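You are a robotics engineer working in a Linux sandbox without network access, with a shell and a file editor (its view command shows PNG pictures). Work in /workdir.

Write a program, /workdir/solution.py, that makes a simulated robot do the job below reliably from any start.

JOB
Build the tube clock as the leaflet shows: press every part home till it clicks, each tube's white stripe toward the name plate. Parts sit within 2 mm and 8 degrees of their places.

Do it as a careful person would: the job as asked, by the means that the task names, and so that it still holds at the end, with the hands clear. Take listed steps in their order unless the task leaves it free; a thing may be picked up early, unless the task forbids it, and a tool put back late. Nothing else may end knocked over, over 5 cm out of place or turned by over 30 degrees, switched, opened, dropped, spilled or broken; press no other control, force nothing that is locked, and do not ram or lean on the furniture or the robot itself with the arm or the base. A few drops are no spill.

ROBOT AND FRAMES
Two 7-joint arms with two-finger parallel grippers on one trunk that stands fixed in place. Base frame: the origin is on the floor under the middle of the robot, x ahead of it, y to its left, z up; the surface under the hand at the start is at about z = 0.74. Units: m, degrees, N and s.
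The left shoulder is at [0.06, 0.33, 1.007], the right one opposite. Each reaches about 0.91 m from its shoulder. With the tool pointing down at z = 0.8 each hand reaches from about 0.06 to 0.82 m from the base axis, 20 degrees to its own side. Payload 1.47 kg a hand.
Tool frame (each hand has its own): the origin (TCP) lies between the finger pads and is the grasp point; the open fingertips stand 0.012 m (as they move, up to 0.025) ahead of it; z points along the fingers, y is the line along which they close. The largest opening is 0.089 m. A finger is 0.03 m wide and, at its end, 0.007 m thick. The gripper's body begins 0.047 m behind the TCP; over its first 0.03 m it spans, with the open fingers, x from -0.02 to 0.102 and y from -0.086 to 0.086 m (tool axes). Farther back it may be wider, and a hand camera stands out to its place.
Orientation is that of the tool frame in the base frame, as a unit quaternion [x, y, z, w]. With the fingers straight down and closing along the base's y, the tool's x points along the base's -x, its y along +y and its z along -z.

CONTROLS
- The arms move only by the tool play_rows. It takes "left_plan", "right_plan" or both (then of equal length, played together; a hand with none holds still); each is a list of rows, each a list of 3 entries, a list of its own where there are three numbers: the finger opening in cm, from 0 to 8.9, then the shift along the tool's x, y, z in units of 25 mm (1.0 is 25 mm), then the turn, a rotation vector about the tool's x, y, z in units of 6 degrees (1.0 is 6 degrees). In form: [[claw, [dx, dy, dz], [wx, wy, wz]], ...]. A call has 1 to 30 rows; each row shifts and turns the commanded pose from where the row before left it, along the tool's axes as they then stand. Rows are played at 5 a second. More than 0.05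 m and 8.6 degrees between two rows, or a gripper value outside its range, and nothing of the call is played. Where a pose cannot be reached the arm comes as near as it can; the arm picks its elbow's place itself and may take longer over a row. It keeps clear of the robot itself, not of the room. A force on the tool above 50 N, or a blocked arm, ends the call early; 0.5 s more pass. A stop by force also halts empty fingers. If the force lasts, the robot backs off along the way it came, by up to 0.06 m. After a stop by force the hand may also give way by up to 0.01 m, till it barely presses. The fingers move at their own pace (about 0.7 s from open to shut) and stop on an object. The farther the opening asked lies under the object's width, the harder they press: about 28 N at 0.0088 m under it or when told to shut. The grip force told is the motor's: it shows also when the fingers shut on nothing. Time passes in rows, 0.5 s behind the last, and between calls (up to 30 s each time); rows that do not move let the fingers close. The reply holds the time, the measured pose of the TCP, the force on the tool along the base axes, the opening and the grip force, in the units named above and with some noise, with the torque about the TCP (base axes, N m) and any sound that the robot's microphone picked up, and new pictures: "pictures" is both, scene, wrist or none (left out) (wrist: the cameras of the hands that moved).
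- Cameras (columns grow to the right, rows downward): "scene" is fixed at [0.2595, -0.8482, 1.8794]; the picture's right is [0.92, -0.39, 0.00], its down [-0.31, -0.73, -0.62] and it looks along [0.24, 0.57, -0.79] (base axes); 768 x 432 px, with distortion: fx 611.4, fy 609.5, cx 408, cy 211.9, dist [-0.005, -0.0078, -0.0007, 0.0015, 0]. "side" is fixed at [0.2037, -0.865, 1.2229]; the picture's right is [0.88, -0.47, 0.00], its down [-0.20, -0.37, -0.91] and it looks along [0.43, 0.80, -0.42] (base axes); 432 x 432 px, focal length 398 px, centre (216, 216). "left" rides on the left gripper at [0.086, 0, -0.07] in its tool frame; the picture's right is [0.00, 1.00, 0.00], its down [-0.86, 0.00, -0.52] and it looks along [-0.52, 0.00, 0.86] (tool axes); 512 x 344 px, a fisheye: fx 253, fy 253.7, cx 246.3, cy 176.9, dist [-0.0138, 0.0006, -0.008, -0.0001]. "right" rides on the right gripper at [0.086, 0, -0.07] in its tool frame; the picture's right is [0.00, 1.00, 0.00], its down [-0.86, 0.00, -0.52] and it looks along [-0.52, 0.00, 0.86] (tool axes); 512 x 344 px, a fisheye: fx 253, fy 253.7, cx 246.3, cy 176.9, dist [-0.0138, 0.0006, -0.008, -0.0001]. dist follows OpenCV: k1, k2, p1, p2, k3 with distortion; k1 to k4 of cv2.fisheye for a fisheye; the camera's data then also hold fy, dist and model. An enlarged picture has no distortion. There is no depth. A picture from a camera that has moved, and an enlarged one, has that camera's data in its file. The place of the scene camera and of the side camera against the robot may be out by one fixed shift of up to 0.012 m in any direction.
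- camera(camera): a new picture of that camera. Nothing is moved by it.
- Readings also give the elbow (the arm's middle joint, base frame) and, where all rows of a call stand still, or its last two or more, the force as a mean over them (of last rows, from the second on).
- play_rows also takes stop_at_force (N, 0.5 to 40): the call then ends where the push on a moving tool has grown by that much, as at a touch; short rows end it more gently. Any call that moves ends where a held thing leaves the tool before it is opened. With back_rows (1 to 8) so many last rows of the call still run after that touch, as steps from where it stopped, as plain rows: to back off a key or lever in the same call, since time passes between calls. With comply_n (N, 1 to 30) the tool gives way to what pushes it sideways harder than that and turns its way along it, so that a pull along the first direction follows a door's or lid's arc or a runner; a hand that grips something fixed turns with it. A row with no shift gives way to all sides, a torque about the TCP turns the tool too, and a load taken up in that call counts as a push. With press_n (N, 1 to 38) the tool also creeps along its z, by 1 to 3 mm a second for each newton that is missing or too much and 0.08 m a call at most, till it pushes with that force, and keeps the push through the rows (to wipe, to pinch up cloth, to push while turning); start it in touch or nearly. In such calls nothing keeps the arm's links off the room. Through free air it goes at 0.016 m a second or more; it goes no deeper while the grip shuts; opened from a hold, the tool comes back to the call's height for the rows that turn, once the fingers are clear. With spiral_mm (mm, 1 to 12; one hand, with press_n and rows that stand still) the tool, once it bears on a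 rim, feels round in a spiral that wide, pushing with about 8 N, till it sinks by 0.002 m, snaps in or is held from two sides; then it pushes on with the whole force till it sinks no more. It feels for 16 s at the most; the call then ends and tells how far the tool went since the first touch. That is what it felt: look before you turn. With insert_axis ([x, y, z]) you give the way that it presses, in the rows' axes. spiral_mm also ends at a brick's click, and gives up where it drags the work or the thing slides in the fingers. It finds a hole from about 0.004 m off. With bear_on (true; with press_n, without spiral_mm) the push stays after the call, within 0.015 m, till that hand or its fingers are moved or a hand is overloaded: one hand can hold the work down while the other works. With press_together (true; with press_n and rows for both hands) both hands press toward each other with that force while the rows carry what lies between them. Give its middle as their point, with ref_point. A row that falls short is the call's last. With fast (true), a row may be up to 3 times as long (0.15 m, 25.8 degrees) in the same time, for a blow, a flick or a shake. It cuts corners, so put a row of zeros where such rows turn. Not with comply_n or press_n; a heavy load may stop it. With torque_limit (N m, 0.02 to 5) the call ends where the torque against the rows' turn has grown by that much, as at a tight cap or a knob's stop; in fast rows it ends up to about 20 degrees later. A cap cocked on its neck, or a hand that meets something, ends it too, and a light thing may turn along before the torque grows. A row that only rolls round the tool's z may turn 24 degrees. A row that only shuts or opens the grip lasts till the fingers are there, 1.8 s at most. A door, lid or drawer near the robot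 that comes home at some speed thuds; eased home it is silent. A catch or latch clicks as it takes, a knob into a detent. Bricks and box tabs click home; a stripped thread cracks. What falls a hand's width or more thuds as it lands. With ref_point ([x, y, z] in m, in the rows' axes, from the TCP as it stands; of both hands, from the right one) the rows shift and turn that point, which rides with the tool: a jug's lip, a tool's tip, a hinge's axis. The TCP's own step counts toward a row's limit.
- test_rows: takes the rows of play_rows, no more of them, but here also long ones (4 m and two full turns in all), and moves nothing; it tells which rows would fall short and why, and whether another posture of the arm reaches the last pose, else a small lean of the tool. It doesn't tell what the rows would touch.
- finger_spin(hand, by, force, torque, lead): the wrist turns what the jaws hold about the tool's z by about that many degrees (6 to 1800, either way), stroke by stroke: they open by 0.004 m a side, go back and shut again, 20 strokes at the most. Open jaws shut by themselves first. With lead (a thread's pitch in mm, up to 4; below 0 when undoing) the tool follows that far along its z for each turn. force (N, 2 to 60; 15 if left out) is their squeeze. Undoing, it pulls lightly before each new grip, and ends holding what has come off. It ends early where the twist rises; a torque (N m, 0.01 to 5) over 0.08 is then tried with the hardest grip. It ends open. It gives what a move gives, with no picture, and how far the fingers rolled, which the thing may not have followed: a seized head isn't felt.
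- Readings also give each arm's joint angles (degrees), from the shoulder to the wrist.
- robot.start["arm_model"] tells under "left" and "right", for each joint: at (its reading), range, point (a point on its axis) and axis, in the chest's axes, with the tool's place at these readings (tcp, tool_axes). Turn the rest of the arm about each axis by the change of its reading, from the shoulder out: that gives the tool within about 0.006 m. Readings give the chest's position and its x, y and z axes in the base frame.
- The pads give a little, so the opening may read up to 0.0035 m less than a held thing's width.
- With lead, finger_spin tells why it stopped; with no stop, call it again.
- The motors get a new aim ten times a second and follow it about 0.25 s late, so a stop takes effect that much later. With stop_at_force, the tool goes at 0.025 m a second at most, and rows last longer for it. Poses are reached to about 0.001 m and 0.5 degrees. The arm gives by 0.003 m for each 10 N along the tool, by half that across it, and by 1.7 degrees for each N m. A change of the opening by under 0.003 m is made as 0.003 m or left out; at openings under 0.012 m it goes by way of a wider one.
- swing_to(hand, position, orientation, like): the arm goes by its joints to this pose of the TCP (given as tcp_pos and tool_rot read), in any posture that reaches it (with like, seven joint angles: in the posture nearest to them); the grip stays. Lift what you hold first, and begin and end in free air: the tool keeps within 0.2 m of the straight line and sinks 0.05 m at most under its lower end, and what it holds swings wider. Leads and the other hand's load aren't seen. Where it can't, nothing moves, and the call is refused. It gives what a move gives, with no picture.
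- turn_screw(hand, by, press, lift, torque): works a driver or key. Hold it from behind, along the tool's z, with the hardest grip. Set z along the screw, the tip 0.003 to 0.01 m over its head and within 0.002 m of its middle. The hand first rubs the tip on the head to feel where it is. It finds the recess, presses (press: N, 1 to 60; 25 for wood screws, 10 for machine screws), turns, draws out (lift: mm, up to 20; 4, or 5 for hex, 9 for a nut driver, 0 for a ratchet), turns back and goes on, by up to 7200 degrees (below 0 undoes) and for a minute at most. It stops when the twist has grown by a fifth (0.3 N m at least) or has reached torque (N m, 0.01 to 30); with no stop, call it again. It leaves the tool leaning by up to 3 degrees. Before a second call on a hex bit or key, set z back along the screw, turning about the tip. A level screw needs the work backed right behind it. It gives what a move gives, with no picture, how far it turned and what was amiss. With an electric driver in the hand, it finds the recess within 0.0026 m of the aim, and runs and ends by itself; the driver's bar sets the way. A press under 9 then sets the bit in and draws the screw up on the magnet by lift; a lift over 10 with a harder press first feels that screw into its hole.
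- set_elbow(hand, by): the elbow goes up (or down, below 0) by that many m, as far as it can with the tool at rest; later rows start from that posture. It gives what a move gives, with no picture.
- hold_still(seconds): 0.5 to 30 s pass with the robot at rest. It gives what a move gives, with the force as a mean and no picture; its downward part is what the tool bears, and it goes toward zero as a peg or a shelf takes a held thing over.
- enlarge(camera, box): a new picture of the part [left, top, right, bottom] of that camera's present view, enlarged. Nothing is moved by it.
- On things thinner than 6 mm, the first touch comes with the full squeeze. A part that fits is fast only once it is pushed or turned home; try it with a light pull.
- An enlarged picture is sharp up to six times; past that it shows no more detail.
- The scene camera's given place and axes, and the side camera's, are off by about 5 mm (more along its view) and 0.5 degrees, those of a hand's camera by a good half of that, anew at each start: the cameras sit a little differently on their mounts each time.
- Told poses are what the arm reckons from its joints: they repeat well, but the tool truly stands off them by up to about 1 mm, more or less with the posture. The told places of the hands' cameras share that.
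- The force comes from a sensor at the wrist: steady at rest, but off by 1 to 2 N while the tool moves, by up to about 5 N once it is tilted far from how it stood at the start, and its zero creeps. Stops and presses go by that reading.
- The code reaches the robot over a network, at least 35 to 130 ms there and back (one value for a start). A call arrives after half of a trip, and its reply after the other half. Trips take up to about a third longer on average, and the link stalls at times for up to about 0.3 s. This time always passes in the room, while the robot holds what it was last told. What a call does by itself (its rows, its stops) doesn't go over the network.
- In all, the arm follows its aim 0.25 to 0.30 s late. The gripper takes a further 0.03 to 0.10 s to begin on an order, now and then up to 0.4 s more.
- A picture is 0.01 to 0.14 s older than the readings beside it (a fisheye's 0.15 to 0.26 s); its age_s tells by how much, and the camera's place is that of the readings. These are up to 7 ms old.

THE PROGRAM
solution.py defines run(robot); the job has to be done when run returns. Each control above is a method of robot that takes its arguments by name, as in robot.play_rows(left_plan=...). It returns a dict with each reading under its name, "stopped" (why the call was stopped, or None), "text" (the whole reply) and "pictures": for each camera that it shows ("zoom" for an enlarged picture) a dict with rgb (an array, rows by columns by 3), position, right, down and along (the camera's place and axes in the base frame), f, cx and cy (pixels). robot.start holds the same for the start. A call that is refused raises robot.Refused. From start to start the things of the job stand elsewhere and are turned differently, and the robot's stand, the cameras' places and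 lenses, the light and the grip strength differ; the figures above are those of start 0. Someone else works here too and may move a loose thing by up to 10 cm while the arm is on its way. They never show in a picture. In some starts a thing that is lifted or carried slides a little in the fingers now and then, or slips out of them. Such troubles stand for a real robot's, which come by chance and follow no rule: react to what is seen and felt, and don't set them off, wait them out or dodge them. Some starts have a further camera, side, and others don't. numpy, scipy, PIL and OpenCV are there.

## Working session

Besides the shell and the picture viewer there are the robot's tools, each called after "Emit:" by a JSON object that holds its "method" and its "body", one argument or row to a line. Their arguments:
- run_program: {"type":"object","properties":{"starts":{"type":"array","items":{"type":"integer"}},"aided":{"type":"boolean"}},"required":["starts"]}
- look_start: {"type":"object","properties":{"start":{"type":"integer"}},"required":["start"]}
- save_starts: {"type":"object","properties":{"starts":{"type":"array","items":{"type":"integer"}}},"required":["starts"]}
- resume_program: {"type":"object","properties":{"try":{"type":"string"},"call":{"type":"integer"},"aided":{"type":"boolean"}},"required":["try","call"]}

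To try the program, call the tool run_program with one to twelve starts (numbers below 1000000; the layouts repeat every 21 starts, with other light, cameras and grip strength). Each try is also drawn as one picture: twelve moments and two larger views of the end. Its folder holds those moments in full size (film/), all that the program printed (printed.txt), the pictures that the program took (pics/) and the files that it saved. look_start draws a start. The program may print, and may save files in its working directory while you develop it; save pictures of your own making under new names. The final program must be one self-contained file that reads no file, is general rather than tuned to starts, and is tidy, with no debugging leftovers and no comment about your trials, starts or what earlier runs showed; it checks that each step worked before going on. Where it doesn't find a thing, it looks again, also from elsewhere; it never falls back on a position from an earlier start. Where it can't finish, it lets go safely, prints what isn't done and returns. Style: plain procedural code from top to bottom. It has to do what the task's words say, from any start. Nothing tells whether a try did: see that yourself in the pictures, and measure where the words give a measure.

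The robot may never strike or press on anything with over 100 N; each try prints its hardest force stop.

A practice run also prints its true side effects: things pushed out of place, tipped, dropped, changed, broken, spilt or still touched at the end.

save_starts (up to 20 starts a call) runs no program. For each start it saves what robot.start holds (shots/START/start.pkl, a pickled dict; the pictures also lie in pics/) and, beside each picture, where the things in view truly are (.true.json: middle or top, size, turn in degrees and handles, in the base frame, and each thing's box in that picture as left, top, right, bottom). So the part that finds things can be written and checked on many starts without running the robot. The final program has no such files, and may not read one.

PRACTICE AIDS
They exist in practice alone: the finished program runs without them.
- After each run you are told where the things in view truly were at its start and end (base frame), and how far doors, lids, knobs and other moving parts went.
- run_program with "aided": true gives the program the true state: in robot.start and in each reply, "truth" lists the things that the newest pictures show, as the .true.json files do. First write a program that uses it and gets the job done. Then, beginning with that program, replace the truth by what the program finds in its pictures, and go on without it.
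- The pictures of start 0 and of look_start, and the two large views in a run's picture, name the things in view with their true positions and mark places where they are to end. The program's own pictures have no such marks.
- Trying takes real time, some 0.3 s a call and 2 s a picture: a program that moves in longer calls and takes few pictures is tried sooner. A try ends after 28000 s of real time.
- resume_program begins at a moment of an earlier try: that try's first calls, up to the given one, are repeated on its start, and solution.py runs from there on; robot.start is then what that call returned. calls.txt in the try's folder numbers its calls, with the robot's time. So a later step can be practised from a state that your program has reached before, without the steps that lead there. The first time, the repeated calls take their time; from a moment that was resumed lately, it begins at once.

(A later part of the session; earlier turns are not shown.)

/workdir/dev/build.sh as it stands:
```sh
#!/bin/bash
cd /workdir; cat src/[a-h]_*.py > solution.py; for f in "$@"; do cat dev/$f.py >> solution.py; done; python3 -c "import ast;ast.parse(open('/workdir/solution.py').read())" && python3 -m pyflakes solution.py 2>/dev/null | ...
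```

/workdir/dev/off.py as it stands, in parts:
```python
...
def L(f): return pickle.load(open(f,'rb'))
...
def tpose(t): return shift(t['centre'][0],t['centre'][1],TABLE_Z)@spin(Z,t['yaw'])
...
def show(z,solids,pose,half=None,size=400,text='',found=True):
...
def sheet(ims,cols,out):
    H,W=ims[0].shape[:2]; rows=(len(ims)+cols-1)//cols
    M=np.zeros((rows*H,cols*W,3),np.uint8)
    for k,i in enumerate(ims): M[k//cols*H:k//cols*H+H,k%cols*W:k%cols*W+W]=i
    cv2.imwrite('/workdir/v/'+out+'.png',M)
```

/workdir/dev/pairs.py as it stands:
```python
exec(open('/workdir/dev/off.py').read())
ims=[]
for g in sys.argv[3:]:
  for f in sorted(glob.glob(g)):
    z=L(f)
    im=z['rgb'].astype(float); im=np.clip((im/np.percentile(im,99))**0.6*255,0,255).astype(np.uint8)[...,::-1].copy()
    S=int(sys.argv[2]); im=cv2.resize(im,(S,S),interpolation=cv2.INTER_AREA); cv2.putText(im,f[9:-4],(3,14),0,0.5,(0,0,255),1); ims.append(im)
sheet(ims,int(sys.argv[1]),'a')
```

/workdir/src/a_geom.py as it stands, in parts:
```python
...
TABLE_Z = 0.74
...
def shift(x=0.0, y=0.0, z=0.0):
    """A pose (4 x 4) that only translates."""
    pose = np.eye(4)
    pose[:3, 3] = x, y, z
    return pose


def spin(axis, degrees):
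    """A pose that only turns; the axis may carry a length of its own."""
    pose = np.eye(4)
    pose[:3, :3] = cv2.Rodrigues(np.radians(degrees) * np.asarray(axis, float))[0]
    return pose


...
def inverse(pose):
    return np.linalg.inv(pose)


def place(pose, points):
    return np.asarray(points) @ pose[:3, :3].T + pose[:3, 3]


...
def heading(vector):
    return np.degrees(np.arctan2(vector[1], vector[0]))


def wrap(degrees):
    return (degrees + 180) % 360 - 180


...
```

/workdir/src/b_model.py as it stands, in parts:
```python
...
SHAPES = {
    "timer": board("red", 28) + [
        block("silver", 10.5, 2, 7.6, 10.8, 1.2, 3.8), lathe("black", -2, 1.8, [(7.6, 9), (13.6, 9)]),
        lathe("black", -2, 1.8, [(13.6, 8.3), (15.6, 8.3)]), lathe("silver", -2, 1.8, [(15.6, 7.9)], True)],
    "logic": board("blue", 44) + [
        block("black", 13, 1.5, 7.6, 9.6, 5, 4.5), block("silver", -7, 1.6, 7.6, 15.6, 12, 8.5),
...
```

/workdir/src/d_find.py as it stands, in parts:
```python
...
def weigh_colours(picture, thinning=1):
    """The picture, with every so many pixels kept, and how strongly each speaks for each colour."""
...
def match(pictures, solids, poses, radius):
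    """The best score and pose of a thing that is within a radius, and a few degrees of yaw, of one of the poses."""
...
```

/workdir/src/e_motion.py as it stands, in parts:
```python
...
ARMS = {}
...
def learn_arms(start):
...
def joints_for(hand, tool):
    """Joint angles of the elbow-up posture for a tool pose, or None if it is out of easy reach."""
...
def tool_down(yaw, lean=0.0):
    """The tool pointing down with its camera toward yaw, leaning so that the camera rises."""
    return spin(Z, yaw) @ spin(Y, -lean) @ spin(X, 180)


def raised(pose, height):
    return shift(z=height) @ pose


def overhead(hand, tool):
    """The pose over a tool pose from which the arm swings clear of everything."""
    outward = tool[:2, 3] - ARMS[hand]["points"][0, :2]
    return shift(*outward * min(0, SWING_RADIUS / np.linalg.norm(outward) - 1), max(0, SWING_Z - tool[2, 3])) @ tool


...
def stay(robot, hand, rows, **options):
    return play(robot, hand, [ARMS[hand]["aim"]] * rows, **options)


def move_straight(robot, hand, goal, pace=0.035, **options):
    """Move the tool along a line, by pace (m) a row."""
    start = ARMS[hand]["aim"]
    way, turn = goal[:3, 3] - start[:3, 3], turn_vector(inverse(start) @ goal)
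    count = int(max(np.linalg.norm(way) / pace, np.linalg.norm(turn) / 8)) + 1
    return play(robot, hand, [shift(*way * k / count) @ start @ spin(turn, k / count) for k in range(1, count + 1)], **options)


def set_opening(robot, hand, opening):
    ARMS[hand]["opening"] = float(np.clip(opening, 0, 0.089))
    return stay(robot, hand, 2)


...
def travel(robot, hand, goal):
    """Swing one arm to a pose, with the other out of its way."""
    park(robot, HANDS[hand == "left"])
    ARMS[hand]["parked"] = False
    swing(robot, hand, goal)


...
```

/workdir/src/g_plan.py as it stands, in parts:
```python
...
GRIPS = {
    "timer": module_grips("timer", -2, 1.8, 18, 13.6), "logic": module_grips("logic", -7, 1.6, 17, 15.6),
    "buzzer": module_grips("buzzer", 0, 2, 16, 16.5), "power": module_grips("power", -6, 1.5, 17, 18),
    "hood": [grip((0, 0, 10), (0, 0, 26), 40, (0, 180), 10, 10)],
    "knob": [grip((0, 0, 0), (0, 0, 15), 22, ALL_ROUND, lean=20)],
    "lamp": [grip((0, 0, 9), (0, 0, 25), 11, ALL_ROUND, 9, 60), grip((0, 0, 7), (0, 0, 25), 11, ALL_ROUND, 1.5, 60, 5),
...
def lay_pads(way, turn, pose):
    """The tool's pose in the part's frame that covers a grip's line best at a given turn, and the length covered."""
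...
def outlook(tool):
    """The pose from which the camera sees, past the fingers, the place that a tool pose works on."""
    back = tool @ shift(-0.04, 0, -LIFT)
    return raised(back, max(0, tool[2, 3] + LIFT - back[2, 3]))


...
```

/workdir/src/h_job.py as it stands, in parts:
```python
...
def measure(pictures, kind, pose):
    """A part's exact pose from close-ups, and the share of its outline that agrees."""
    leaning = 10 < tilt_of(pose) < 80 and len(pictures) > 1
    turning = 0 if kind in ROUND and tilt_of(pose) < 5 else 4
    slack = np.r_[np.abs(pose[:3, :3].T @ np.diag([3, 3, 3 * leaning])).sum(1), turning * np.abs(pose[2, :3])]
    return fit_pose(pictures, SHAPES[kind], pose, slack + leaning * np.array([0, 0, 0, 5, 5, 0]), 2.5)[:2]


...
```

```bash
cd /workdir; cat > dev/x2.py <<'E'


KIND={'clock plinth':'plinth','logic module':'logic','timer module':'timer','power module':'power','buzzer module':'buzzer','smoked hood':'hood','brass knob':'knob','dot lamp':'lamp','glow tube':'tube'}
def truth(robot,hand,kind,near):
    robot.hold_still(seconds=0.5)
    ts=[t for t in robot.camera(camera=hand)['truth'] if KIND.get(t['name'])==kind]
    return min(ts,key=lambda t:np.hypot(*(np.array(t['centre'][:2])-near[:2])))
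def run(robot):
    learn_arms(robot.start); T=robot.start['truth']
    for kind in ('tube','buzzer','timer','knob'):
        ts=[t for t in T if KIND.get(t['name'])==kind]
        others=lambda t:min(np.hypot(*(np.array(t['centre'][:2])-u['centre'][:2])) for u in T if u is not t)
        t=max(ts,key=lambda t:others(t)-(t['centre'][0]>0.7)); hand='left' if t['centre'][1]>0 else 'right'; way=GRIPS[kind][0]
        base=min((0,180),key=lambda d:abs(wrap(t['yaw']+d)))
        out=kind+' '
        for k,d in enumerate((0,3,6,9,12,15,18,21,24,27,30)):
            pose=shift(*t['centre'][:2],TABLE_Z)@spin(Z,t['yaw'])
            g=pose@lay_pads(way,tool_down(base+d),pose)[0]
            if k==0:
                travel(robot,hand,raised(g,0.08)); set_opening(robot,hand,way['width']+0.01)
            move_straight(robot,hand,g,0.01); set_opening(robot,hand,0); stay(robot,hand,4); gap=ARMS[hand]['gap']
            u=truth(robot,hand,kind,t['centre']); out+=' %d:%.1f/%+d'%(d,gap*1000,wrap(u['yaw']-t['yaw']))
            set_opening(robot,hand,way['width']+0.01); t=truth(robot,hand,kind,t['centre'])
        print(out); move_straight(robot,hand,raised(g,0.1))
E
dev/build.sh x2
```

```text
1140 solution.py
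```

Emit:
{"method": "run_program", "body": {
  "starts": [10],
  "aided": true
}}

```text
start 10: the program ran to its end; ended at 338 s after 373 calls; force stops 0; side effects: none; picture: runs/022_start10/film.png
truly, at the start (base frame, m): clock plinth middle [0.47, -0.061, 0.76], turned -170.0 degrees; logic module middle [0.598, 0.084, 0.748], turned 1.0 degrees; timer module middle [0.738, 0.11, 0.748], turned -50.0 degrees; power module middle [0.451, 0.123, 0.75], turned -110.0 degrees; buzzer module middle [0.614, 0.382, 0.749], turned -139.0 degrees; smoked hood middle [0.438, -0.35, 0.753], turned -84.0 degrees; brass knob middle [0.842, 0.152, 0.748], turned 149.0 degrees; brass knob middle [0.579, -0.182, 0.748], turned -44.0 degrees; dot lamp middle [0.744, 0.181, 0.762], turned 60.0 degrees; dot lamp middle [0.515, -0.308, 0.762], turned 38.0 degrees; glow tube middle [0.691, 0.028, 0.771], turned 15.0 degrees; glow tube middle [0.49, 0.327, 0.771], turned -40.0 degrees; glow tube middle [0.618, 0.151, 0.771], turned 76.0 degrees; glow tube middle [0.653, -0.071, 0.771], turned 87.0 degrees; glow tube middle [0.588, -0.396, 0.771], turned -126.0 degrees; glow tube middle [0.52, -0.269, 0.771], turned 26.0 degrees
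truly, at the end (base frame, m): clock plinth middle [0.47, -0.061, 0.76], turned -170.0 degrees; logic module middle [0.598, 0.084, 0.748], turned 1.0 degrees; timer module middle [0.738, 0.11, 0.748], turned -52.0 degrees; power module middle [0.451, 0.123, 0.75], turned -110.0 degrees; buzzer module middle [0.614, 0.382, 0.749], turned -141.0 degrees; smoked hood middle [0.438, -0.35, 0.753], turned -84.0 degrees; brass knob middle [0.842, 0.152, 0.748], turned 149.0 degrees; brass knob middle [0.58, -0.181, 0.748], turned -45.0 degrees; dot lamp middle [0.744, 0.181, 0.762], turned 60.0 degrees; dot lamp middle [0.515, -0.308, 0.762], turned 38.0 degrees; glow tube middle [0.691, 0.028, 0.771], turned 15.0 degrees; glow tube middle [0.49, 0.326, 0.771], turned -40.0 degrees; glow tube middle [0.618, 0.151, 0.771], turned 76.0 degrees; glow tube middle [0.653, -0.071, 0.771], turned 87.0 degrees; glow tube middle [0.588, -0.396, 0.771], turned -126.0 degrees; glow tube middle [0.52, -0.269, 0.771], turned 26.0 degrees
tube  0:18.4/+0 3:18.4/+0 6:18.4/+0 9:18.4/-1 12:18.1/+1 15:18.1/+0 18:18.1/-1 21:18.4/+0 24:18.4/+1 27:18.4/+0 30:18.4/+0
buzzer  0:16.0/+0 3:16.0/+0 6:16.0/+0 9:16.0/+0 12:16.0/+0 15:16.0/+0 18:16.0/-1 21:15.6/+0 24:15.6/-1 27:15.6/+0 30:15.6/+0
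timer  0:17.7/+0 3:18.1/+0 6:18.1/+0 9:18.1/+0 12:18.1/+0 15:18.1/+0 18:18.1/+0 21:18.1/+0 24:17.7/+0 27:17.7/-1 30:17.7/+0
knob  0:22.0/+0 3:22.0/+0 6:22.0/+0 9:21.7/+0 12:21.7/+0 15:21.7/+0 18:22.0/+0 21:22.0/+0 24:22.0/+0 27:22.0/+0 30:21.7/-1
```

```bash
cd /workdir; cat > dev/b1.py <<'E'
import json
exec(open('/workdir/dev/off.py').read())
for f in ('d_find','e_motion','f_world','g_plan','h_job'): exec(open(f'/workdir/src/{f}.py').read())
def lay(z): z['layers']=cv2.split(cv2.GaussianBlur(z['rgb'].astype(np.float32),(0,0),0.8)); return z
ims=[]
for kind in sys.argv[1].split(','):
 for d in sorted(glob.glob('runs/020_start*')):
  n=d.split('start')[1]; T=json.load(open(f'shots/{n}/pics/000_scene.true.json')); T=T if isinstance(T,list) else T['things']
  t=[t for t in T if KIND.get(t['name'])==kind]
  if not t: continue
  t=t[0]; P=tpose(t)
  for f in sorted(glob.glob(d+'/*_examin_%s.pkl'%kind))[:1]+sorted(glob.glob(d+'/*_pick_%s.pkl'%kind))[:1]:
    z=lay(L(f)); w=weigh_colours(z,2); out=''
    for turn in (0,90,180,270):
        s,p=match([w],SHAPES[kind],[P@spin(Z,turn)],0.005); p,share=measure([z],kind,p)
        out+=' | %.2f %.2f %4.0f'%(s,share,heading((inverse(P)@p)[:2,0]))
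        if turn==0 and kind=='buzzer': ims.append(show(z,SHAPES[kind],p,size=300,text=f[14:]))
    print('%-8s'%f[14:].split('_')[0],kind,out)
sheet(ims[:20],5,'a')
E
python3 dev/b1.py buzzer,timer
```

```text
1/028    buzzer  | 1.14 0.94    1 | 0.81 0.63   86 | 0.89 0.67  177 | 0.80 0.68  -83
1/029    buzzer  | 1.39 0.99   -0 | 1.03 0.60   84 | 0.91 0.71  180 | 1.03 0.64  -86
10/025   buzzer  | 1.28 0.88   -1 | 1.15 0.65   95 | 0.94 0.65  175 | 0.98 0.65  -90
10/026   buzzer  | 1.13 0.98   -0 | 0.68 0.69   90 | 0.58 0.69  179 | 0.64 0.66  -91
12/043   buzzer  | 1.28 0.91    1 | 1.03 0.59   82 | 0.88 0.64 -179 | 0.76 0.68  -86
12/044   buzzer  | 1.26 1.00    1 | 0.75 0.65   93 | 0.79 0.72  180 | 0.82 0.71  -93
13/026   buzzer  | 1.40 0.89    0 | 1.05 0.56   90 | 0.97 0.70 -180 | 1.10 0.63  -89
13/027   buzzer  | 1.16 0.99    0 | 0.82 0.76   87 | 0.74 0.75 -179 | 0.73 0.66  -86
15/028   buzzer  | 1.27 0.90   -0 | 0.80 0.65   91 | 0.77 0.54 -179 | 0.96 0.57  -98
15/029   buzzer  | 1.09 0.94   -0 | 0.76 0.62   88 | 0.75 0.72  180 | 0.79 0.67  -93
18/025   buzzer  | 1.16 0.91   -0 | 0.75 0.61   86 | 0.83 0.72  180 | 0.78 0.62  -82
18/026   buzzer  | 1.26 1.00   -0 | 0.74 0.43   90 | 0.73 0.62  172 | 0.84 0.64  -95
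2/031    buzzer  | 1.19 0.93    1 | 0.76 0.65   87 | 0.78 0.74 -179 | 0.80 0.64  -85
2/032    buzzer  | 1.17 1.00    1 | 0.79 0.63   88 | 0.71 0.72  180 | 0.87 0.71  -87
4/028    buzzer  | 1.23 0.90    0 | 0.79 0.62   83 | 0.82 0.57 -172 | 0.98 0.64  -87
4/029    buzzer  | 1.12 1.00    0 | 0.64 0.68   92 | 0.59 0.75 -180 | 0.62 0.65  -86
7/039    buzzer  | 1.27 0.91    0 | 0.84 0.62   90 | 0.90 0.59  177 | 0.99 0.62  -99
7/040    buzzer  | 1.20 0.98    0 | 0.84 0.65   97 | 0.83 0.72 -178 | 0.84 0.67  -94
9/028    buzzer  | 1.23 0.93   -0 | 0.90 0.63   91 | 0.89 0.63 -177 | 1.09 0.66  -86
9/029    buzzer  | 1.22 0.80    3 | 0.81 0.64   96 | 0.82 0.78 -180 | 0.98 0.71  -89
1/015    timer  | 1.21 0.98    0 | 0.56 0.54   78 | 0.41 0.73 -180 | 0.43 0.36  -89
1/016    timer  | 1.42 0.97    0 | 0.61 0.44   99 | 0.58 0.69 -180 | 0.72 0.47  -81
10/015   timer  | 1.24 0.94   -0 | 0.46 0.42   85 | 0.46 0.38 -176 | 0.59 0.44  -90
10/016   timer  | 1.24 0.99   -0 | 0.53 0.43   79 | 0.53 0.73  179 | 0.59 0.48  -82
12/015   timer  | 1.01 1.00    1 | 0.41 0.40   93 | 0.38 0.78 -179 | 0.59 0.36  -89
12/016   timer  | 1.36 1.00    1 | 0.54 0.45   79 | 0.49 0.79 -179 | 0.55 0.50  -98
13/015   timer  | 1.18 1.00    0 | 0.57 0.48   88 | 0.51 0.71 -180 | 0.42 0.47  -84
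13/016   timer  | 1.40 0.99   -0 | 0.54 0.44   79 | 0.62 0.75 -180 | 0.62 0.44  -82
15/015   timer  | 1.03 1.00    0 | 0.41 0.46   89 | 0.50 0.42  172 | 0.31 0.46  -79
15/016   timer  | 1.21 0.99    0 | 0.50 0.44   87 | 0.51 0.73 -180 | 0.53 0.45  -83
18/015   timer  | 1.15 0.98    0 | 0.49 0.48   98 | 0.46 0.61 -180 | 0.60 0.42  -80
18/016   timer  | 1.41 0.99    0 | 0.53 0.41   80 | 0.60 0.73 -180 | 0.69 0.37  -92
2/015    timer  | 1.13 0.92    0 | 0.50 0.44   82 | 0.53 0.61 -180 | 0.70 0.43  -93
2/016    timer  | 1.40 0.97   -0 | 0.46 0.22   94 | 0.54 0.71 -180 | 0.71 0.55  -86
4/015    timer  | 1.11 0.97    1 | 0.56 0.49   85 | 0.39 0.61 -179 | 0.62 0.45  -89
4/016    timer  | 1.47 0.99    1 | 0.46 0.47   90 | 0.56 0.74 -179 | 0.56 0.41  -81
7/015    timer  | 1.01 1.00   -1 | 0.49 0.42   94 | 0.31 0.65  179 | 0.61 0.67  -81
7/016    timer  | 1.14 1.00   -0 | 0.52 0.50   89 | 0.39 0.72  180 | 0.51 0.69  -90
9/015    timer  | 1.16 1.00    0 | 0.56 0.51   91 | 0.41 0.66 -179 | 0.43 0.44  -94
9/016    timer  | 1.24 1.00    1 | 0.57 0.40   90 | 0.55 0.73 -179 | 0.62 0.40  -86
```

View /workdir/v/a.png

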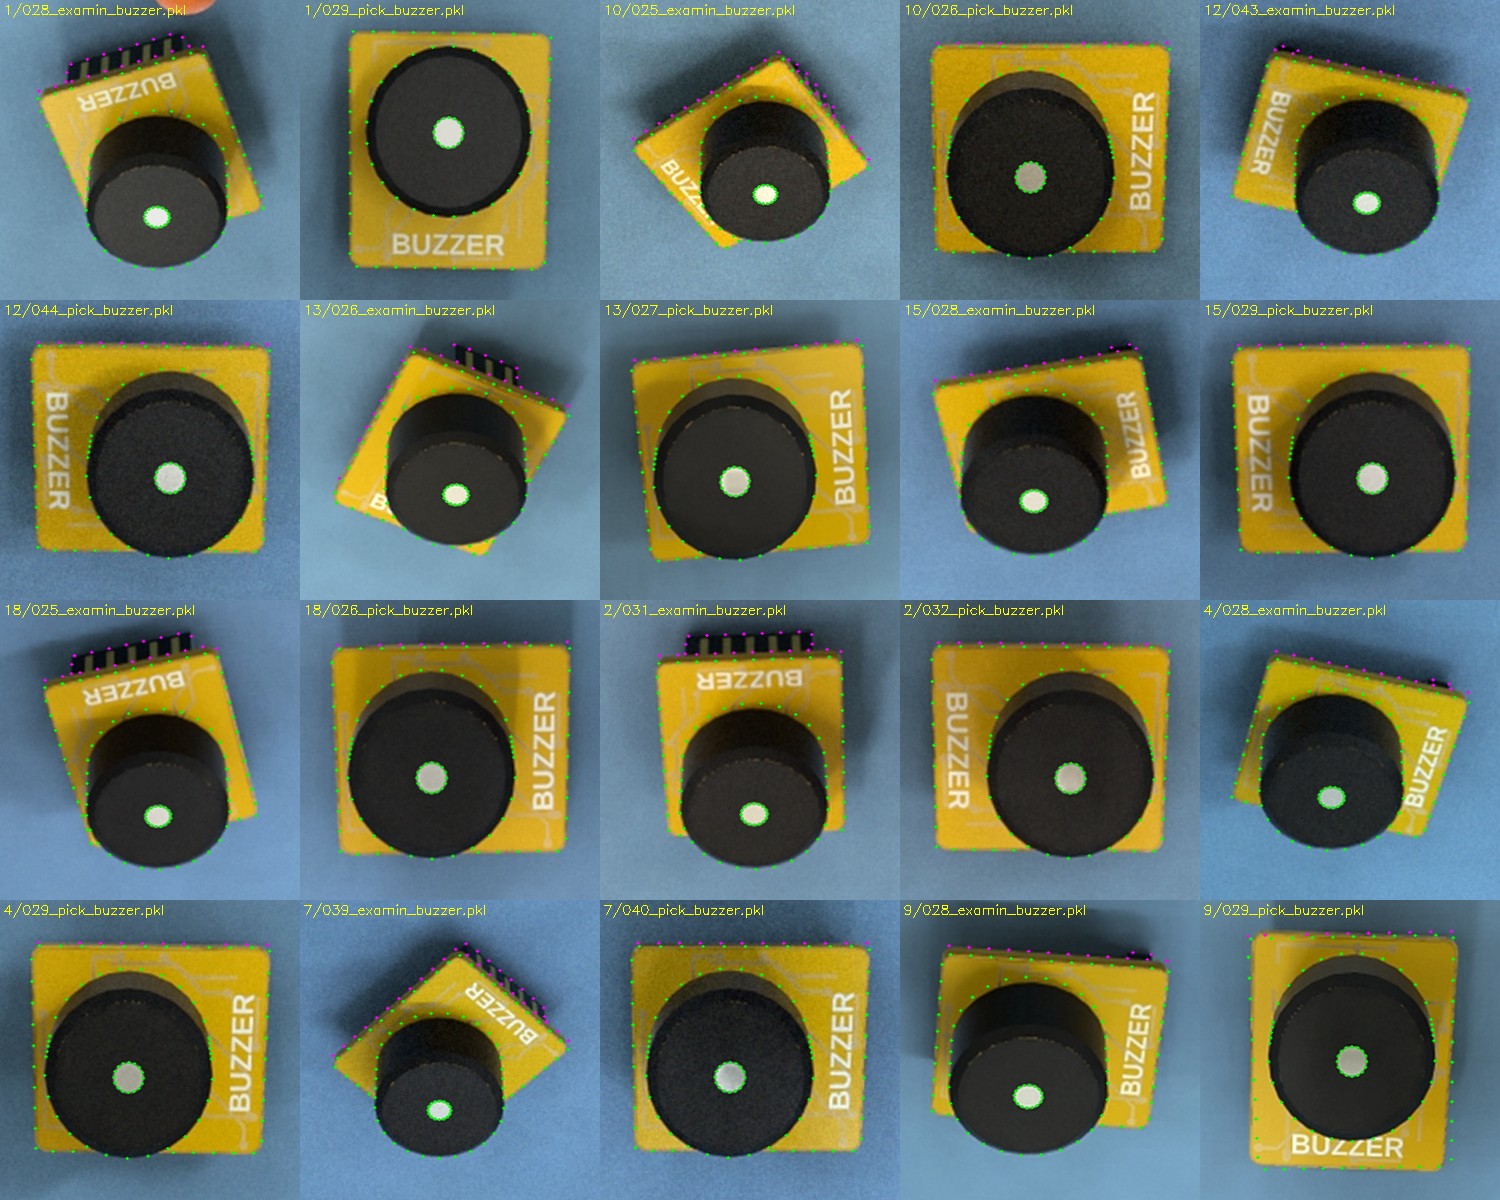

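```bash
cd /workdir; grep -h "!!!!!" runs/020_start*/log.txt | cut -c14-150 | sort | uniq -c | sort -rn; for s in 1 12; do echo "--- $s"; n=$(grep -n "fell short" runs/020_start$s/log.txt | head -1 | cut -d: -f1); sed -n "$((n-7)),$((n+1))p" runs/020_start$s/log.txt | cut -c1-170; done; echo --- 7; grep -n "PLAN tube\|!!!!!\|===== tube" runs/020_start7/log.txt | tail -32 | cut -c1-200
```

```text
      7 Setback('the plinth is not where it was')
      5 Setback('the buzzer did not click in')
      4 Setback('the hood did not click in')
      3 Setback('there is no way to take the knob')
      3 Setback('the tube did not come within reach')
      3 Setback('the right arm was held up: it fell short')
      3 Setback('the left arm was held up: it fell short')
      3 Setback('the lamp has moved')
      2 Setback('the knob slipped')
      2 Setback('the fingers did not get the hood')
      1 Setback('the tube did not click in')
      1 Setback('the timer did not click in')
      1 Setback('the power did not click in')
      1 Setback('the fingers did not get the lamp')
      1 Setback('the buzzer did not come within reach')
      1 Setback('no lamp is where it was seen')
      1 Refused('it found no way there; nothing moved')
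--- 1
 620.7 ===== hood 0.0
 629.1   match 1.37 #67 [ 438.72 -257.5   740.  ] yaw 140 tilt 0
 629.1   fit 0.16 #67 [-0.45 -1.   -0.    0.   -0.    0.4 ] 
 629.1  PLAN hood right slant 0 w40 press grasp [ 0.    0.   34.39] 0.1s
 637.8   match 1.37 #68 [ 441.7  -258.61  740.  ] yaw 138 tilt 0
 637.8   fit 0.81 #68 [ 1.54 -1.14  0.   -0.    0.   -1.78] 
 646.4   picked gap 40.0 [0.22 0.   0.21]
 654.9 !!!!! Setback('the right arm was held up: it fell short')
 670.1   stop stopped in row 10 (right hand): the force on the tool changed by as much as None z 0.7746 gap 0.0400 [0.0, -0.6, -0.8]
--- 12
 414.2 ===== buzzer 0.066
 420.7   match 1.21 #43 [558. 278. 740.] yaw 158 tilt 0
 420.7   fit 0.91 #43 [ 0.06 -0.67 -0.   -0.   -0.    2.55] 
 420.7  PLAN buzzer left slant 0 w16 press grasp [-0.    2.   33.93] 0.1s
 428.0   match 1.16 #44 [558.19 278.64 740.  ] yaw 157 tilt 0
 428.0   fit 1.00 #44 [ 0.49 -0.39 -0.   -0.   -0.    0.03] 
 437.5   picked gap 16.0 [-0.09  0.    0.27]
 443.9 !!!!! Setback('the left arm was held up: it fell short')
 456.6   stop stopped in row 10 (left hand): the force on the tool changed by as much as  None z 0.7737 gap 0.0160 [0.7, 0.2, 0.3]
--- 7
179:1001.4  PLAN tube left slant 0 w19 press grasp [ 0.   0.  53.4] 0.3s
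185:1041.2 ===== tube -0.07100000000000001
190:1051.6  PLAN tube right slant 0 w19 press grasp [ 0.   0.  53.4] 0.4s
196:1092.4 ===== tube -0.015
201:1099.5  PLAN tube right slant 0 w19 press grasp [ 0.   0.  53.4] 0.3s
207:1139.6 ===== tube 0.015
216:1158.8  PLAN tube right slant 10 w19 relay [ 0.62 -0.11] grasp [ 6.31 -1.69 55.76] 2.1s
233:1215.3  PLAN tube right slant 0 w19 relay [ 0.62 -0.11] grasp [ 0.   0.  53.4] 0.8s
250:1269.3  PLAN tube right slant 0 w19 press grasp [ 0.   0.  53.4] 0.3s
256:1306.9 ===== tube 0.07100000000000001
265:1321.2  PLAN tube right slant 0 w19 press grasp [ 0.   0.  53.4] 0.3s
271:1359.5 ===== tube 0.101
284:1382.2  PLAN tube left slant 0 w19 relay [0.45 0.13] grasp [ 0.   0.  53.4] 1.3s
301:1430.9  PLAN tube left slant 0 w19 relay [0.45 0.13] grasp [ 0.   0.  53.4] 0.6s
318:1479.8  PLAN tube left slant 0 w19 relay [0.45 0.13] grasp [ 0.   0.  53.4] 0.7s
335:1528.1  PLAN tube left slant 0 w19 relay [0.45 0.13] grasp [ 0.   0.  53.4] 0.6s
352:1576.1  PLAN tube left slant 0 w19 relay [0.45 0.13] grasp [ 0.   0.  53.4] 0.6s
369:1626.2 !!!!! Setback('the tube did not come within reach')
372:1661.3 ===== tube 0.101
385:1689.7  PLAN tube left slant 0 w19 relay [0.42 0.15] grasp [ 0.   0.  53.4] 1.9s
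402:1741.1  PLAN tube left slant 0 w19 relay [0.42 0.15] grasp [ 0.   0.  53.4] 2.1s
419:1791.8  PLAN tube left slant 0 w19 relay [0.42 0.15] grasp [ 0.   0.  53.4] 1.7s
436:1842.9  PLAN tube left slant 0 w19 relay [0.42 0.15] grasp [ 0.   0.  53.4] 2.3s
453:1893.4  PLAN tube left slant 0 w19 relay [0.42 0.15] grasp [ 0.   0.  53.4] 2.1s
470:1943.3 !!!!! Setback('the tube did not come within reach')
473:1981.8 ===== tube 0.101
486:2009.8  PLAN tube left slant 0 w19 relay [0.42 0.15] grasp [ 0.   0.  53.4] 0.9s
503:2058.8  PLAN tube left slant 0 w19 relay [0.42 0.15] grasp [ 0.   0.  53.4] 1.1s
520:2107.4  PLAN tube left slant 0 w19 relay [0.42 0.15] grasp [ 0.   0.  53.4] 0.9s
537:2155.8  PLAN tube left slant 0 w19 relay [0.42 0.15] grasp [ 0.   0.  53.4] 0.9s
554:2204.0  PLAN tube left slant 0 w19 relay [0.42 0.15] grasp [ 0.   0.  53.4] 0.9s
571:2252.7 !!!!! Setback('the tube did not come within reach')
```

```bash
cd /workdir; sed -n 272,302p runs/020_start7/log.txt | cut -c1-140; ls runs/020_start7/*tube.pkl | sed -n 33,42p; awk '$2>644 && $2<657' runs/020_start1/calls.txt; awk '$2>436 && $2<446' runs/020_start12/calls.txt; grep -n -B3 "no way there" runs/020_start7/log.txt | cut -c1-150; grep -n "PLAN buzzer\|!!!!!" runs/020_start9/log.txt | cut -c1-150
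```

```text
1368.8   match 1.13 #142 [524.33 166.   740.  ] yaw 8 tilt 0
1368.8   fit 0.92 #142 [ 0.57 -0.91 -0.    0.   -0.    0.  ] 
1368.8   fit 0.92 #142 [ 0. -0.  0. -0. -0.  0.] 
1368.8   stripe None
1375.7   match 1.01 #143 [524.33 166.   740.  ] yaw 8 tilt 0
1375.7   fit 0.77 #143 [ 0.5  -0.87  0.    0.    0.    0.  ] 
1375.7   fit 0.98 #143 [-0.54 -0.24  0.    0.   -0.    0.  ] 
1375.7   stripe None
1382.2   match 0.91 #144 [524.33 164.33 740.  ] yaw 8 tilt 0
1382.2   fit 0.74 #144 [ 0.55  0.64  0.    0.    0.   -0.  ] 
1382.2   fit 0.87 #144 [ 0.19 -0.54  0.    0.    0.    0.  ] 
1382.2   stripe None
1382.2  PLAN tube left slant 0 w19 relay [0.45 0.13] grasp [ 0.   0.  53.4] 1.3s
1391.6   match 1.33 #145 [524.79 165.05 740.  ] yaw 4 tilt 0
1391.6   fit 0.96 #145 [-0.52 -0.07  0.    0.   -0.    0.  ] 
1400.3   picked gap 17.9 [-0.44  0.    0.4 ]
1407.5   stop stopped in row 10 (left hand): the force on the tool changed by as much as  None z 0.7937 gap 0.0179 [-0.1, 0.2, 0.2]
1417.5   match 1.17 #147 [447.67 128.   740.  ] yaw -10 tilt 0
1417.5   fit 0.92 #147 [-0.63  0.02  0.   -0.    0.    0.  ] 
1417.5   fit 0.92 #147 [-0. -0.  0. -0.  0.  0.] 
1417.5   stripe None
1424.4   match 1.08 #148 [446. 128. 740.] yaw 7 tilt 0
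1424.4   fit 0.73 #148 [ 1.02  0.05 -0.    0.    0.    0.  ] 
1424.4   fit 1.00 #148 [-0.68 -0.1   0.    0.   -0.    0.  ] 
1424.4   stripe None
1430.9   match 0.98 #149 [446. 128. 740.] yaw -3 tilt 0
1430.9   fit 0.65 #149 [ 0.49  0.05  0.    0.   -0.    0.  ] 
1430.9   fit 0.94 #149 [ 0.33 -0.53  0.    0.    0.    0.  ] 
1430.9   stripe None
1430.9  PLAN tube left slant 0 w19 relay [0.45 0.13] grasp [ 0.   0.  53.4] 0.6s
1439.8   match 1.50 #150 [446.49 128.03 740.  ] yaw 2 tilt 0
runs/020_start7/132_pick_tube.pkl
runs/020_start7/133_grip_tube.pkl
runs/020_start7/134_locate_tube.pkl
runs/020_start7/135_check__tube.pkl
runs/020_start7/136_examin_tube.pkl
runs/020_start7/137_examin_tube.pkl
runs/020_start7/138_pick_tube.pkl
runs/020_start7/139_grip_tube.pkl
runs/020_start7/140_locate_tube.pkl
runs/020_start7/141_check__tube.pkl
413 644.7 s hold_still
414 644.8 s enlarge
415 646.4 s play_rows
416 647.7 s play_rows
417 653.5 s swing_to
418 654.9 s play_rows
419 655.7 s play_rows
265 437.5 s play_rows
266 438.8 s play_rows
267 442.5 s swing_to
268 443.9 s play_rows
269 444.8 s play_rows
24- 113.7   match 1.24 #16 [782.03 264.15 740.  ] yaw -92 tilt 0
25- 113.7   fit 1.00 #16 [-0.26 -0.31 -0.    0.    0.    0.15] 
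26- 123.0   picked gap 28.1 [-0.13  0.    0.5 ]
27: 125.2 !!!!! Refused('it found no way there; nothing moved')
48: 248.5  PLAN buzzer left slant 0 w16 press grasp [-0.    2.   33.93] 0.1s
56: 322.9 !!!!! Setback('the buzzer did not click in')
68: 395.3  PLAN buzzer left slant 0 w20 relay [0.58 0.47] grasp [-0.  -0.  27.2] 0.4s
75: 430.3  PLAN buzzer left slant 0 w20 relay [0.58 0.47] grasp [-0.  -0.  27.2] 0.2s
82: 463.8  PLAN buzzer left slant 0 w20 relay [0.58 0.47] grasp [-0.  -0.  27.2] 0.2s
89: 498.8  PLAN buzzer left slant 0 w20 relay [0.58 0.47] grasp [-0.  -0.  27.2] 0.2s
96: 533.0  PLAN buzzer left slant 0 w20 relay [0.58 0.47] grasp [-0.  -0.  27.2] 0.2s
103: 567.4 !!!!! Setback('the buzzer did not come within reach')
114: 621.1  PLAN buzzer left slant 0 w16 press grasp [-0.    2.   33.93] 0.1s
122: 702.0 !!!!! Setback('the buzzer did not click in')
136: 819.4 !!!!! Setback('the power did not click in')
```

```bash
cd /workdir; cat > dev/s4.py <<'E'
exec(open('/workdir/dev/off.py').read())
ims=[]
for g in sys.argv[3:]:
  for f in sorted(glob.glob(g)):
    z=L(f); im=z['rgb'].astype(float); im=np.clip((im/np.percentile(im,99))**0.7*255,0,255).astype(np.uint8)[...,::-1]
    c=int(sys.argv[2]); im=cv2.resize(im[256-c:256+c,256-c:256+c],(250,250),interpolation=cv2.INTER_AREA); cv2.putText(im,f[14:-4],(3,14),0,0.45,(0,0,255),1); ims.append(im)
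sheet(ims,int(sys.argv[1]),'a')
E
python3 dev/s4.py 6 190 'runs/020_start7/14[2-9]_[e]*.pkl' 'runs/020_start9/04[3-9]_*.pkl'; cat > dev/r1.py <<'E'
exec(open('/workdir/dev/off.py').read())
for f in ('d_find','e_motion','f_world','g_plan','h_job'): exec(open(f'/workdir/src/{f}.py').read())
for n,g in ((1,'069_grip*'),(12,'045_grip*'),(7,'017_grip*')):
    learn_arms(L(f'shots/{n}/start.pkl')); z=L(glob.glob(f'runs/020_start{n}/{g}')[0]); l=z['load']; h=l['hand']
    goal=outlook(shift(*0.02*z['plinth'][:3,1])@l['target']@inverse(l['held']))
    print(n,h,l['kind'],'range',ARMS[h]['range'].tolist() if n==1 else '')
    for name,p in (('grip',z['tool']),('over',overhead(h,z['tool'])),('over2',overhead(h,goal)),('goal',goal),('seat',l['target']@inverse(l['held']))):
        print('  ',name,p[:3,3].round(3),joints_for(h,p), round(np.linalg.norm(place(p,-0.22*Z)-ARMS[h]['points'][0]),3))
E
python3 dev/r1.py
```

```text
1 right hood range [[-175.0, 175.0], [-116.0, 118.0], [-175.0, 175.0], [-3.0, 181.0], [-175.0, 175.0], [-95.0, 178.0], [-175.0, 175.0]]
   grip [ 0.44 -0.26  0.78] [  10.75    6.9     0.03  146.18    0.42   26.79 -128.75] 0.388
   over [ 0.44 -0.26  0.95] [  10.71  -14.64    0.01  135.14    0.23   59.37 -128.54] 0.421
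   over2 [0.57 0.06 0.95] [ 37.43  35.63   0.    70.02   0.    74.34 128.4 ] 0.66
   goal [0.63 0.11 0.89] None 0.729
   seat [0.61 0.07 0.8 ] [ 35.84  53.65   0.    64.53   0.    61.79 126.81] 0.682
12 left buzzer range 
   grip [0.56 0.28 0.77] [  5.99  23.06   0.   121.78   0.02  35.04 -13.37] 0.5
   over [0.56 0.28 0.95] [  5.99   6.58   0.   111.95   0.01  61.35 -13.36] 0.526
   over2 [ 0.53 -0.1   0.95] [ 42.68  35.59   0.    70.1    0.    74.32 138.32] 0.66
   goal [ 0.59 -0.16  0.89] None 0.726
   seat [ 0.56 -0.12  0.8 ] [ 41.69  51.94   0.    67.66   0.    60.38 137.33] 0.676
7 left timer range 
   grip [0.77 0.27 0.77] [ 20.89  55.77 -19.13 103.89  -2.67 -31.98  20.57] 0.547
   over [0.7  0.27 0.95] [ 30.85  19.39 -26.66 128.28  -1.94 -20.35  11.84] 0.466
   over2 [0.59 0.34 0.95] [ 22.27   8.65  -5.85 122.3  -68.09  58.1  120.39] 0.475
   goal [0.59 0.34 0.86] [ 22.88  19.39  -7.5  123.05 -74.54  52.89 132.85] 0.47
   seat [0.65 0.4  0.77] [ 17.06  37.88 -12.55 111.21 -83.31  42.53 139.6 ] 0.518
```

View /workdir/v/a.png

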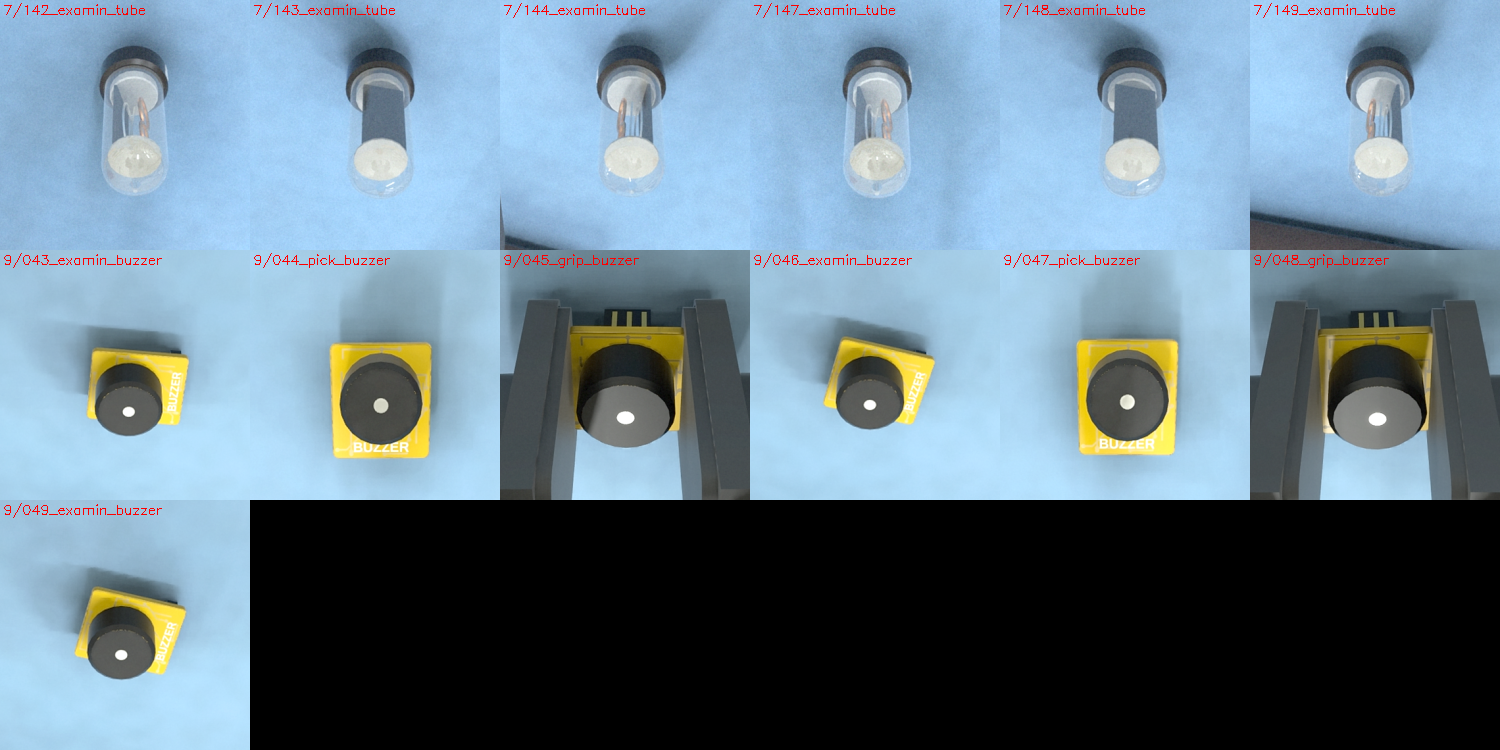

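```bash
cd /workdir; for k in knob lamp hood; do grep "PUSH $k" runs/020_start*/log.txt | sed 's/runs.020_start//; s/.log.txt.*PUSH//; s/ STOP it sank and bears again, or / SB/; s/STOP \(.\{12\}\).\{16\}/[\1]/' | cut -c1-150 | awk '{ if ($4 !~ /^8:(-|[01]\.)/) print}'; done; grep -h "PUSH" runs/020_start*/log.txt | grep -o "[sw0-9]*:[-0-9.]*([-0-9.,]*)snap" | cut -d: -f1 | sort | uniq -c
```

```text
10 knob l  8:5.5(0.7,0.4) s16:1.0(0.6,0.5) SB 14:0.8(0.6,0.7) 20:-1.8(0.5,0.7)snap 2:-1.8(0.5,0.7)
10 knob r  8:5.5(-0.2,-0.2) s16:0.1(1.8,0.4) 14:-0.0(1.7,0.3) 20:-2.9(1.5,0.8)snap 2:-2.8(1.7,0.8)
12 knob r  8:6.0(0.1,-1.0) s16:-0.4(0.1,-2.5)snap SB 2:-0.4(0.1,-2.5)
13 knob l  8:6.2(-0.1,-0.3) s16:-0.6(-0.3,-2.8)snap SB 2:-0.6(-0.3,-2.7)
13 knob r  8:5.0(0.2,-0.2) s16:-0.2(0.7,-2.7) 14:-0.3(0.7,-2.6) 20:-3.6(0.8,-2.6)snap 2:-3.6(0.8,-2.6)
15 knob r  8:3.8(0.6,-0.0) s16:-1.0(1.4,1.2)snap SB 2:-1.0(1.4,1.1)
18 knob r  8:5.9(-0.1,0.5) s16:-0.9(-0.3,0.3)snap SB 2:-0.9(-0.3,0.3)
18 knob l  8:4.9(-0.5,-0.0) s16:0.4(-1.3,5.4) 14:0.3(-1.1,5.1) 20:-2.5(-1.1,5.4)snap 2:-2.5(-0.9,6.0)
2 knob l  8:10.5(1.0,1.4) s16:-1.3(-1.8,-0.7)snap SB 2:-1.3(-1.9,-0.6)
2 knob l  8:2.4(-0.7,-0.3) 14:0.5(-0.6,-0.3) 20:-0.8(-0.9,-0.3)snap 2:-0.8(-0.8,-0.4)
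2 lamp l  8:5.0(-0.2,-0.3) s16:0.7(-0.4,-2.4) SB 14:-0.4(-0.3,-2.3) 20:-0.5(-0.3,-2.2) 26:-1.3(-0.4,-1.5)snap 2:-1.3(-0.3,-1.5)
4 lamp l  8:5.1(0.3,0.1) s16:-1.1(-0.7,-0.3)snap SB 2:-1.1(-0.7,-0.3)
12 hood r  8:8.4(0.0,-0.8) w10:7.7(0.0,-0.7) 2:9.2(0.1,-0.8)
12 hood r  8:11.8(-0.0,0.3) w10:10.1(0.5,0.5) 2:11.0(1.1,-0.2)
12 hood r  8:12.7(-0.1,0.6) w10:12.6(-0.0,0.8) 2:13.0(0.1,-0.2)
12 hood r  8:9.7(-0.7,-0.5) w10:9.2(-1.0,-0.4) 2:10.9(-0.9,-1.0)
12 hood r  8:9.1(-0.8,-0.6) w10:9.0(-0.8,-0.6) 2:9.5(-1.4,-1.5)
12 hood r  8:13.6(-1.6,-0.6) w10:8.7(-1.6,-0.8) 2:9.6(-1.3,-1.3)
12 hood r  8:5.6(0.4,-0.1) w10:2.4(-0.8,-0.5) 14:1.1(-0.8,-0.2) 20:-0.2(-1.3,-0.3)snap 2:-0.2(-1.2,-0.3)
13 hood r  8:12.0(1.5,-0.6) w10:11.4(1.0,0.0) 2:11.8(1.1,-0.6)
13 hood r  8:11.5(1.3,-0.3) w10:11.5(1.3,-0.2) 2:11.6(1.4,-1.1)
13 hood r  8:15.3(-1.1,-0.2) w10:14.0(-1.2,0.5) 2:14.2(-0.8,-0.1)
4 hood r  8:4.4(0.4,0.1) w10:4.1(0.0,0.1) 2:5.8(0.3,-0.2)
4 hood r  8:4.0(1.0,-0.8) w10:4.0(1.1,-0.7) 2:4.2(1.0,-1.4)
4 hood r  8:7.8(-1.8,0.1) w10:6.5(-2.2,0.4) 2:6.9(-1.4,-0.4)
      5 14
     79 20
      4 26
      6 8
     46 s16
```

```bash
cd /workdir; sed -n 77,116p runs/020_start13/log.txt | cut -c1-190 | grep -v PUSH; python3 dev/pairs.py 5 310 'runs/020_start13/05[12]_*.pkl' 'runs/020_start13/06[1-3]_*.pkl' 'runs/020_start13/07[67]_*.pkl' 'runs/020_start13/09[34]_*.pkl' 'runs/020_start13/10[34]_*.pkl'
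```

```text
 490.9 ===== hood 0.0
 499.8   match 1.18 #51 [ 584.   -203.17  740.  ] yaw 100 tilt 0
 499.8   fit 0.47 #51 [-0.39 -0.23  0.   -0.   -0.    1.67] 
 499.8  PLAN hood right slant 0 w40 press grasp [ 0.    0.   34.39] 0.1s
 507.6   match 1.60 #52 [ 584.29 -203.51  740.  ] yaw 101 tilt 0
 507.6   fit 0.58 #52 [-0.09  0.63 -0.   -0.   -0.   -0.21] 
 513.6 !!!!! Setback('the fingers did not get the hood')
 551.8  search plinth 0.48(0.446,0.057) 0.48(0.447,0.058)
 551.8  search lamp 0.03(0.748,0.186) -0.24(0.464,-0.265) -0.92(0.520,-0.111 t90) -0.97(0.638,0.491 t90) -0.98(0.595,0.181 t90) -1.01(0.690,0.157 t90) -1.12(0.768,-0.051 t90)
 551.8  search hood 1.21(0.531,-0.285) 1.20(0.530,-0.284) -0.66(0.642,0.189) -0.72(0.637,0.183) -0.73(0.825,-0.005) -0.78(0.624,0.572)
 551.8  search tube 1.05(0.684,0.162) 0.94(0.634,0.194) 0.94(0.640,0.498) 0.91(0.516,-0.117) 0.88(0.594,0.186) 0.76(0.760,-0.050) -0.55(0.814,-0.033) -0.68(0.857,0.360) -0.70(0.449,0.249 t88
 551.8  search knob 0.51(0.454,0.241) 0.43(0.754,-0.258) -0.35(0.664,0.264) -0.59(0.671,-0.143) -0.65(0.676,0.399) -1.20(0.685,0.166) -1.25(0.636,0.504)
 551.8 ===== hood 0.0
 566.6   match 1.17 #61 [ 527.78 -284.13  740.  ] yaw 101 tilt 0
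 566.6   fit 0.50 #61 [-0.85 -1.87 -0.    0.    0.   -1.87] 
 566.6  PLAN hood right slant 0 w40 press grasp [ 0.    0.   34.39] 0.1s
 574.5   match 1.56 #62 [ 529.78 -284.61  740.  ] yaw 99 tilt 0
 574.5   fit 0.54 #62 [ 1.23  0.53  0.    0.   -0.   -0.46] 
 582.9   picked gap 40.0 [0.06 0.   0.01]
 591.0   fit 0.97 #64 [-0.17  0.67 -0.   -0.   -0.    0.1 ] 
 596.2   stop stopped in row 5 (right hand): the force on the tool changed by as much as  None z 0.8148 gap 0.0400 [-0.3, -0.4, -0.1]
 608.3   stop stopped in row 5 (right hand): the force on the tool changed by as much as  None z 0.8148 gap 0.0400 [0.0, -0.1, -0.8]
 620.2   stop stopped in row 5 (right hand): the force on the tool changed by as much as  None z 0.8147 gap 0.0400 [-0.5, -0.8, -0.5]
 629.7 !!!!! Setback('the hood did not click in')
 670.5  search plinth 0.49(0.446,0.055) 0.49(0.447,0.058)
 670.5  search lamp 0.03(0.748,0.186) -0.14(0.418,-0.256 t45) -0.91(0.516,-0.111 t90) -0.96(0.636,0.491 t90) -1.00(0.595,0.194 t90) -1.01(0.692,0.157 t90) -1.14(0.760,-0.042 t90)
 670.5  search hood 1.18(0.459,-0.281) 1.17(0.459,-0.281) -0.59(0.834,0.005) -0.66(0.637,0.192) -0.68(0.634,0.191) -0.79(0.616,0.547)
 670.5  search tube 1.01(0.684,0.162) 0.93(0.634,0.194) 0.92(0.516,-0.116) 0.91(0.639,0.498) 0.85(0.593,0.186) 0.74(0.760,-0.050) -0.54(0.815,-0.033) -0.68(0.857,0.360) -0.72(0.663,-0.294) -
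 670.5  search knob 0.49(0.456,0.240) 0.46(0.754,-0.258) -0.40(0.666,0.264) -0.58(0.674,-0.143) -0.62(0.671,0.401) -1.21(0.686,0.167) -1.24(0.635,0.505)
 670.5 ===== hood 0.0
 684.2   match 0.69 #76 [ 449.72 -276.57  740.  ] yaw 101 tilt 0
 684.2   fit 0.45 #76 [-0.09 -1.4  -0.   -0.    0.   -0.73] 
 684.2  PLAN hood right slant 10 w40 press grasp [-8.89  0.   36.72] 0.2s
 692.1   match 1.27 #77 [ 458.32 -281.99  740.  ] yaw 100 tilt 0
 692.1   fit 0.46 #77 [ 0.6  -1.21  0.    0.   -0.    0.06] 
 697.6 !!!!! Setback('the fingers did not get the hood')
 697.6 SKIP ('hood', np.float64(0.0))
```

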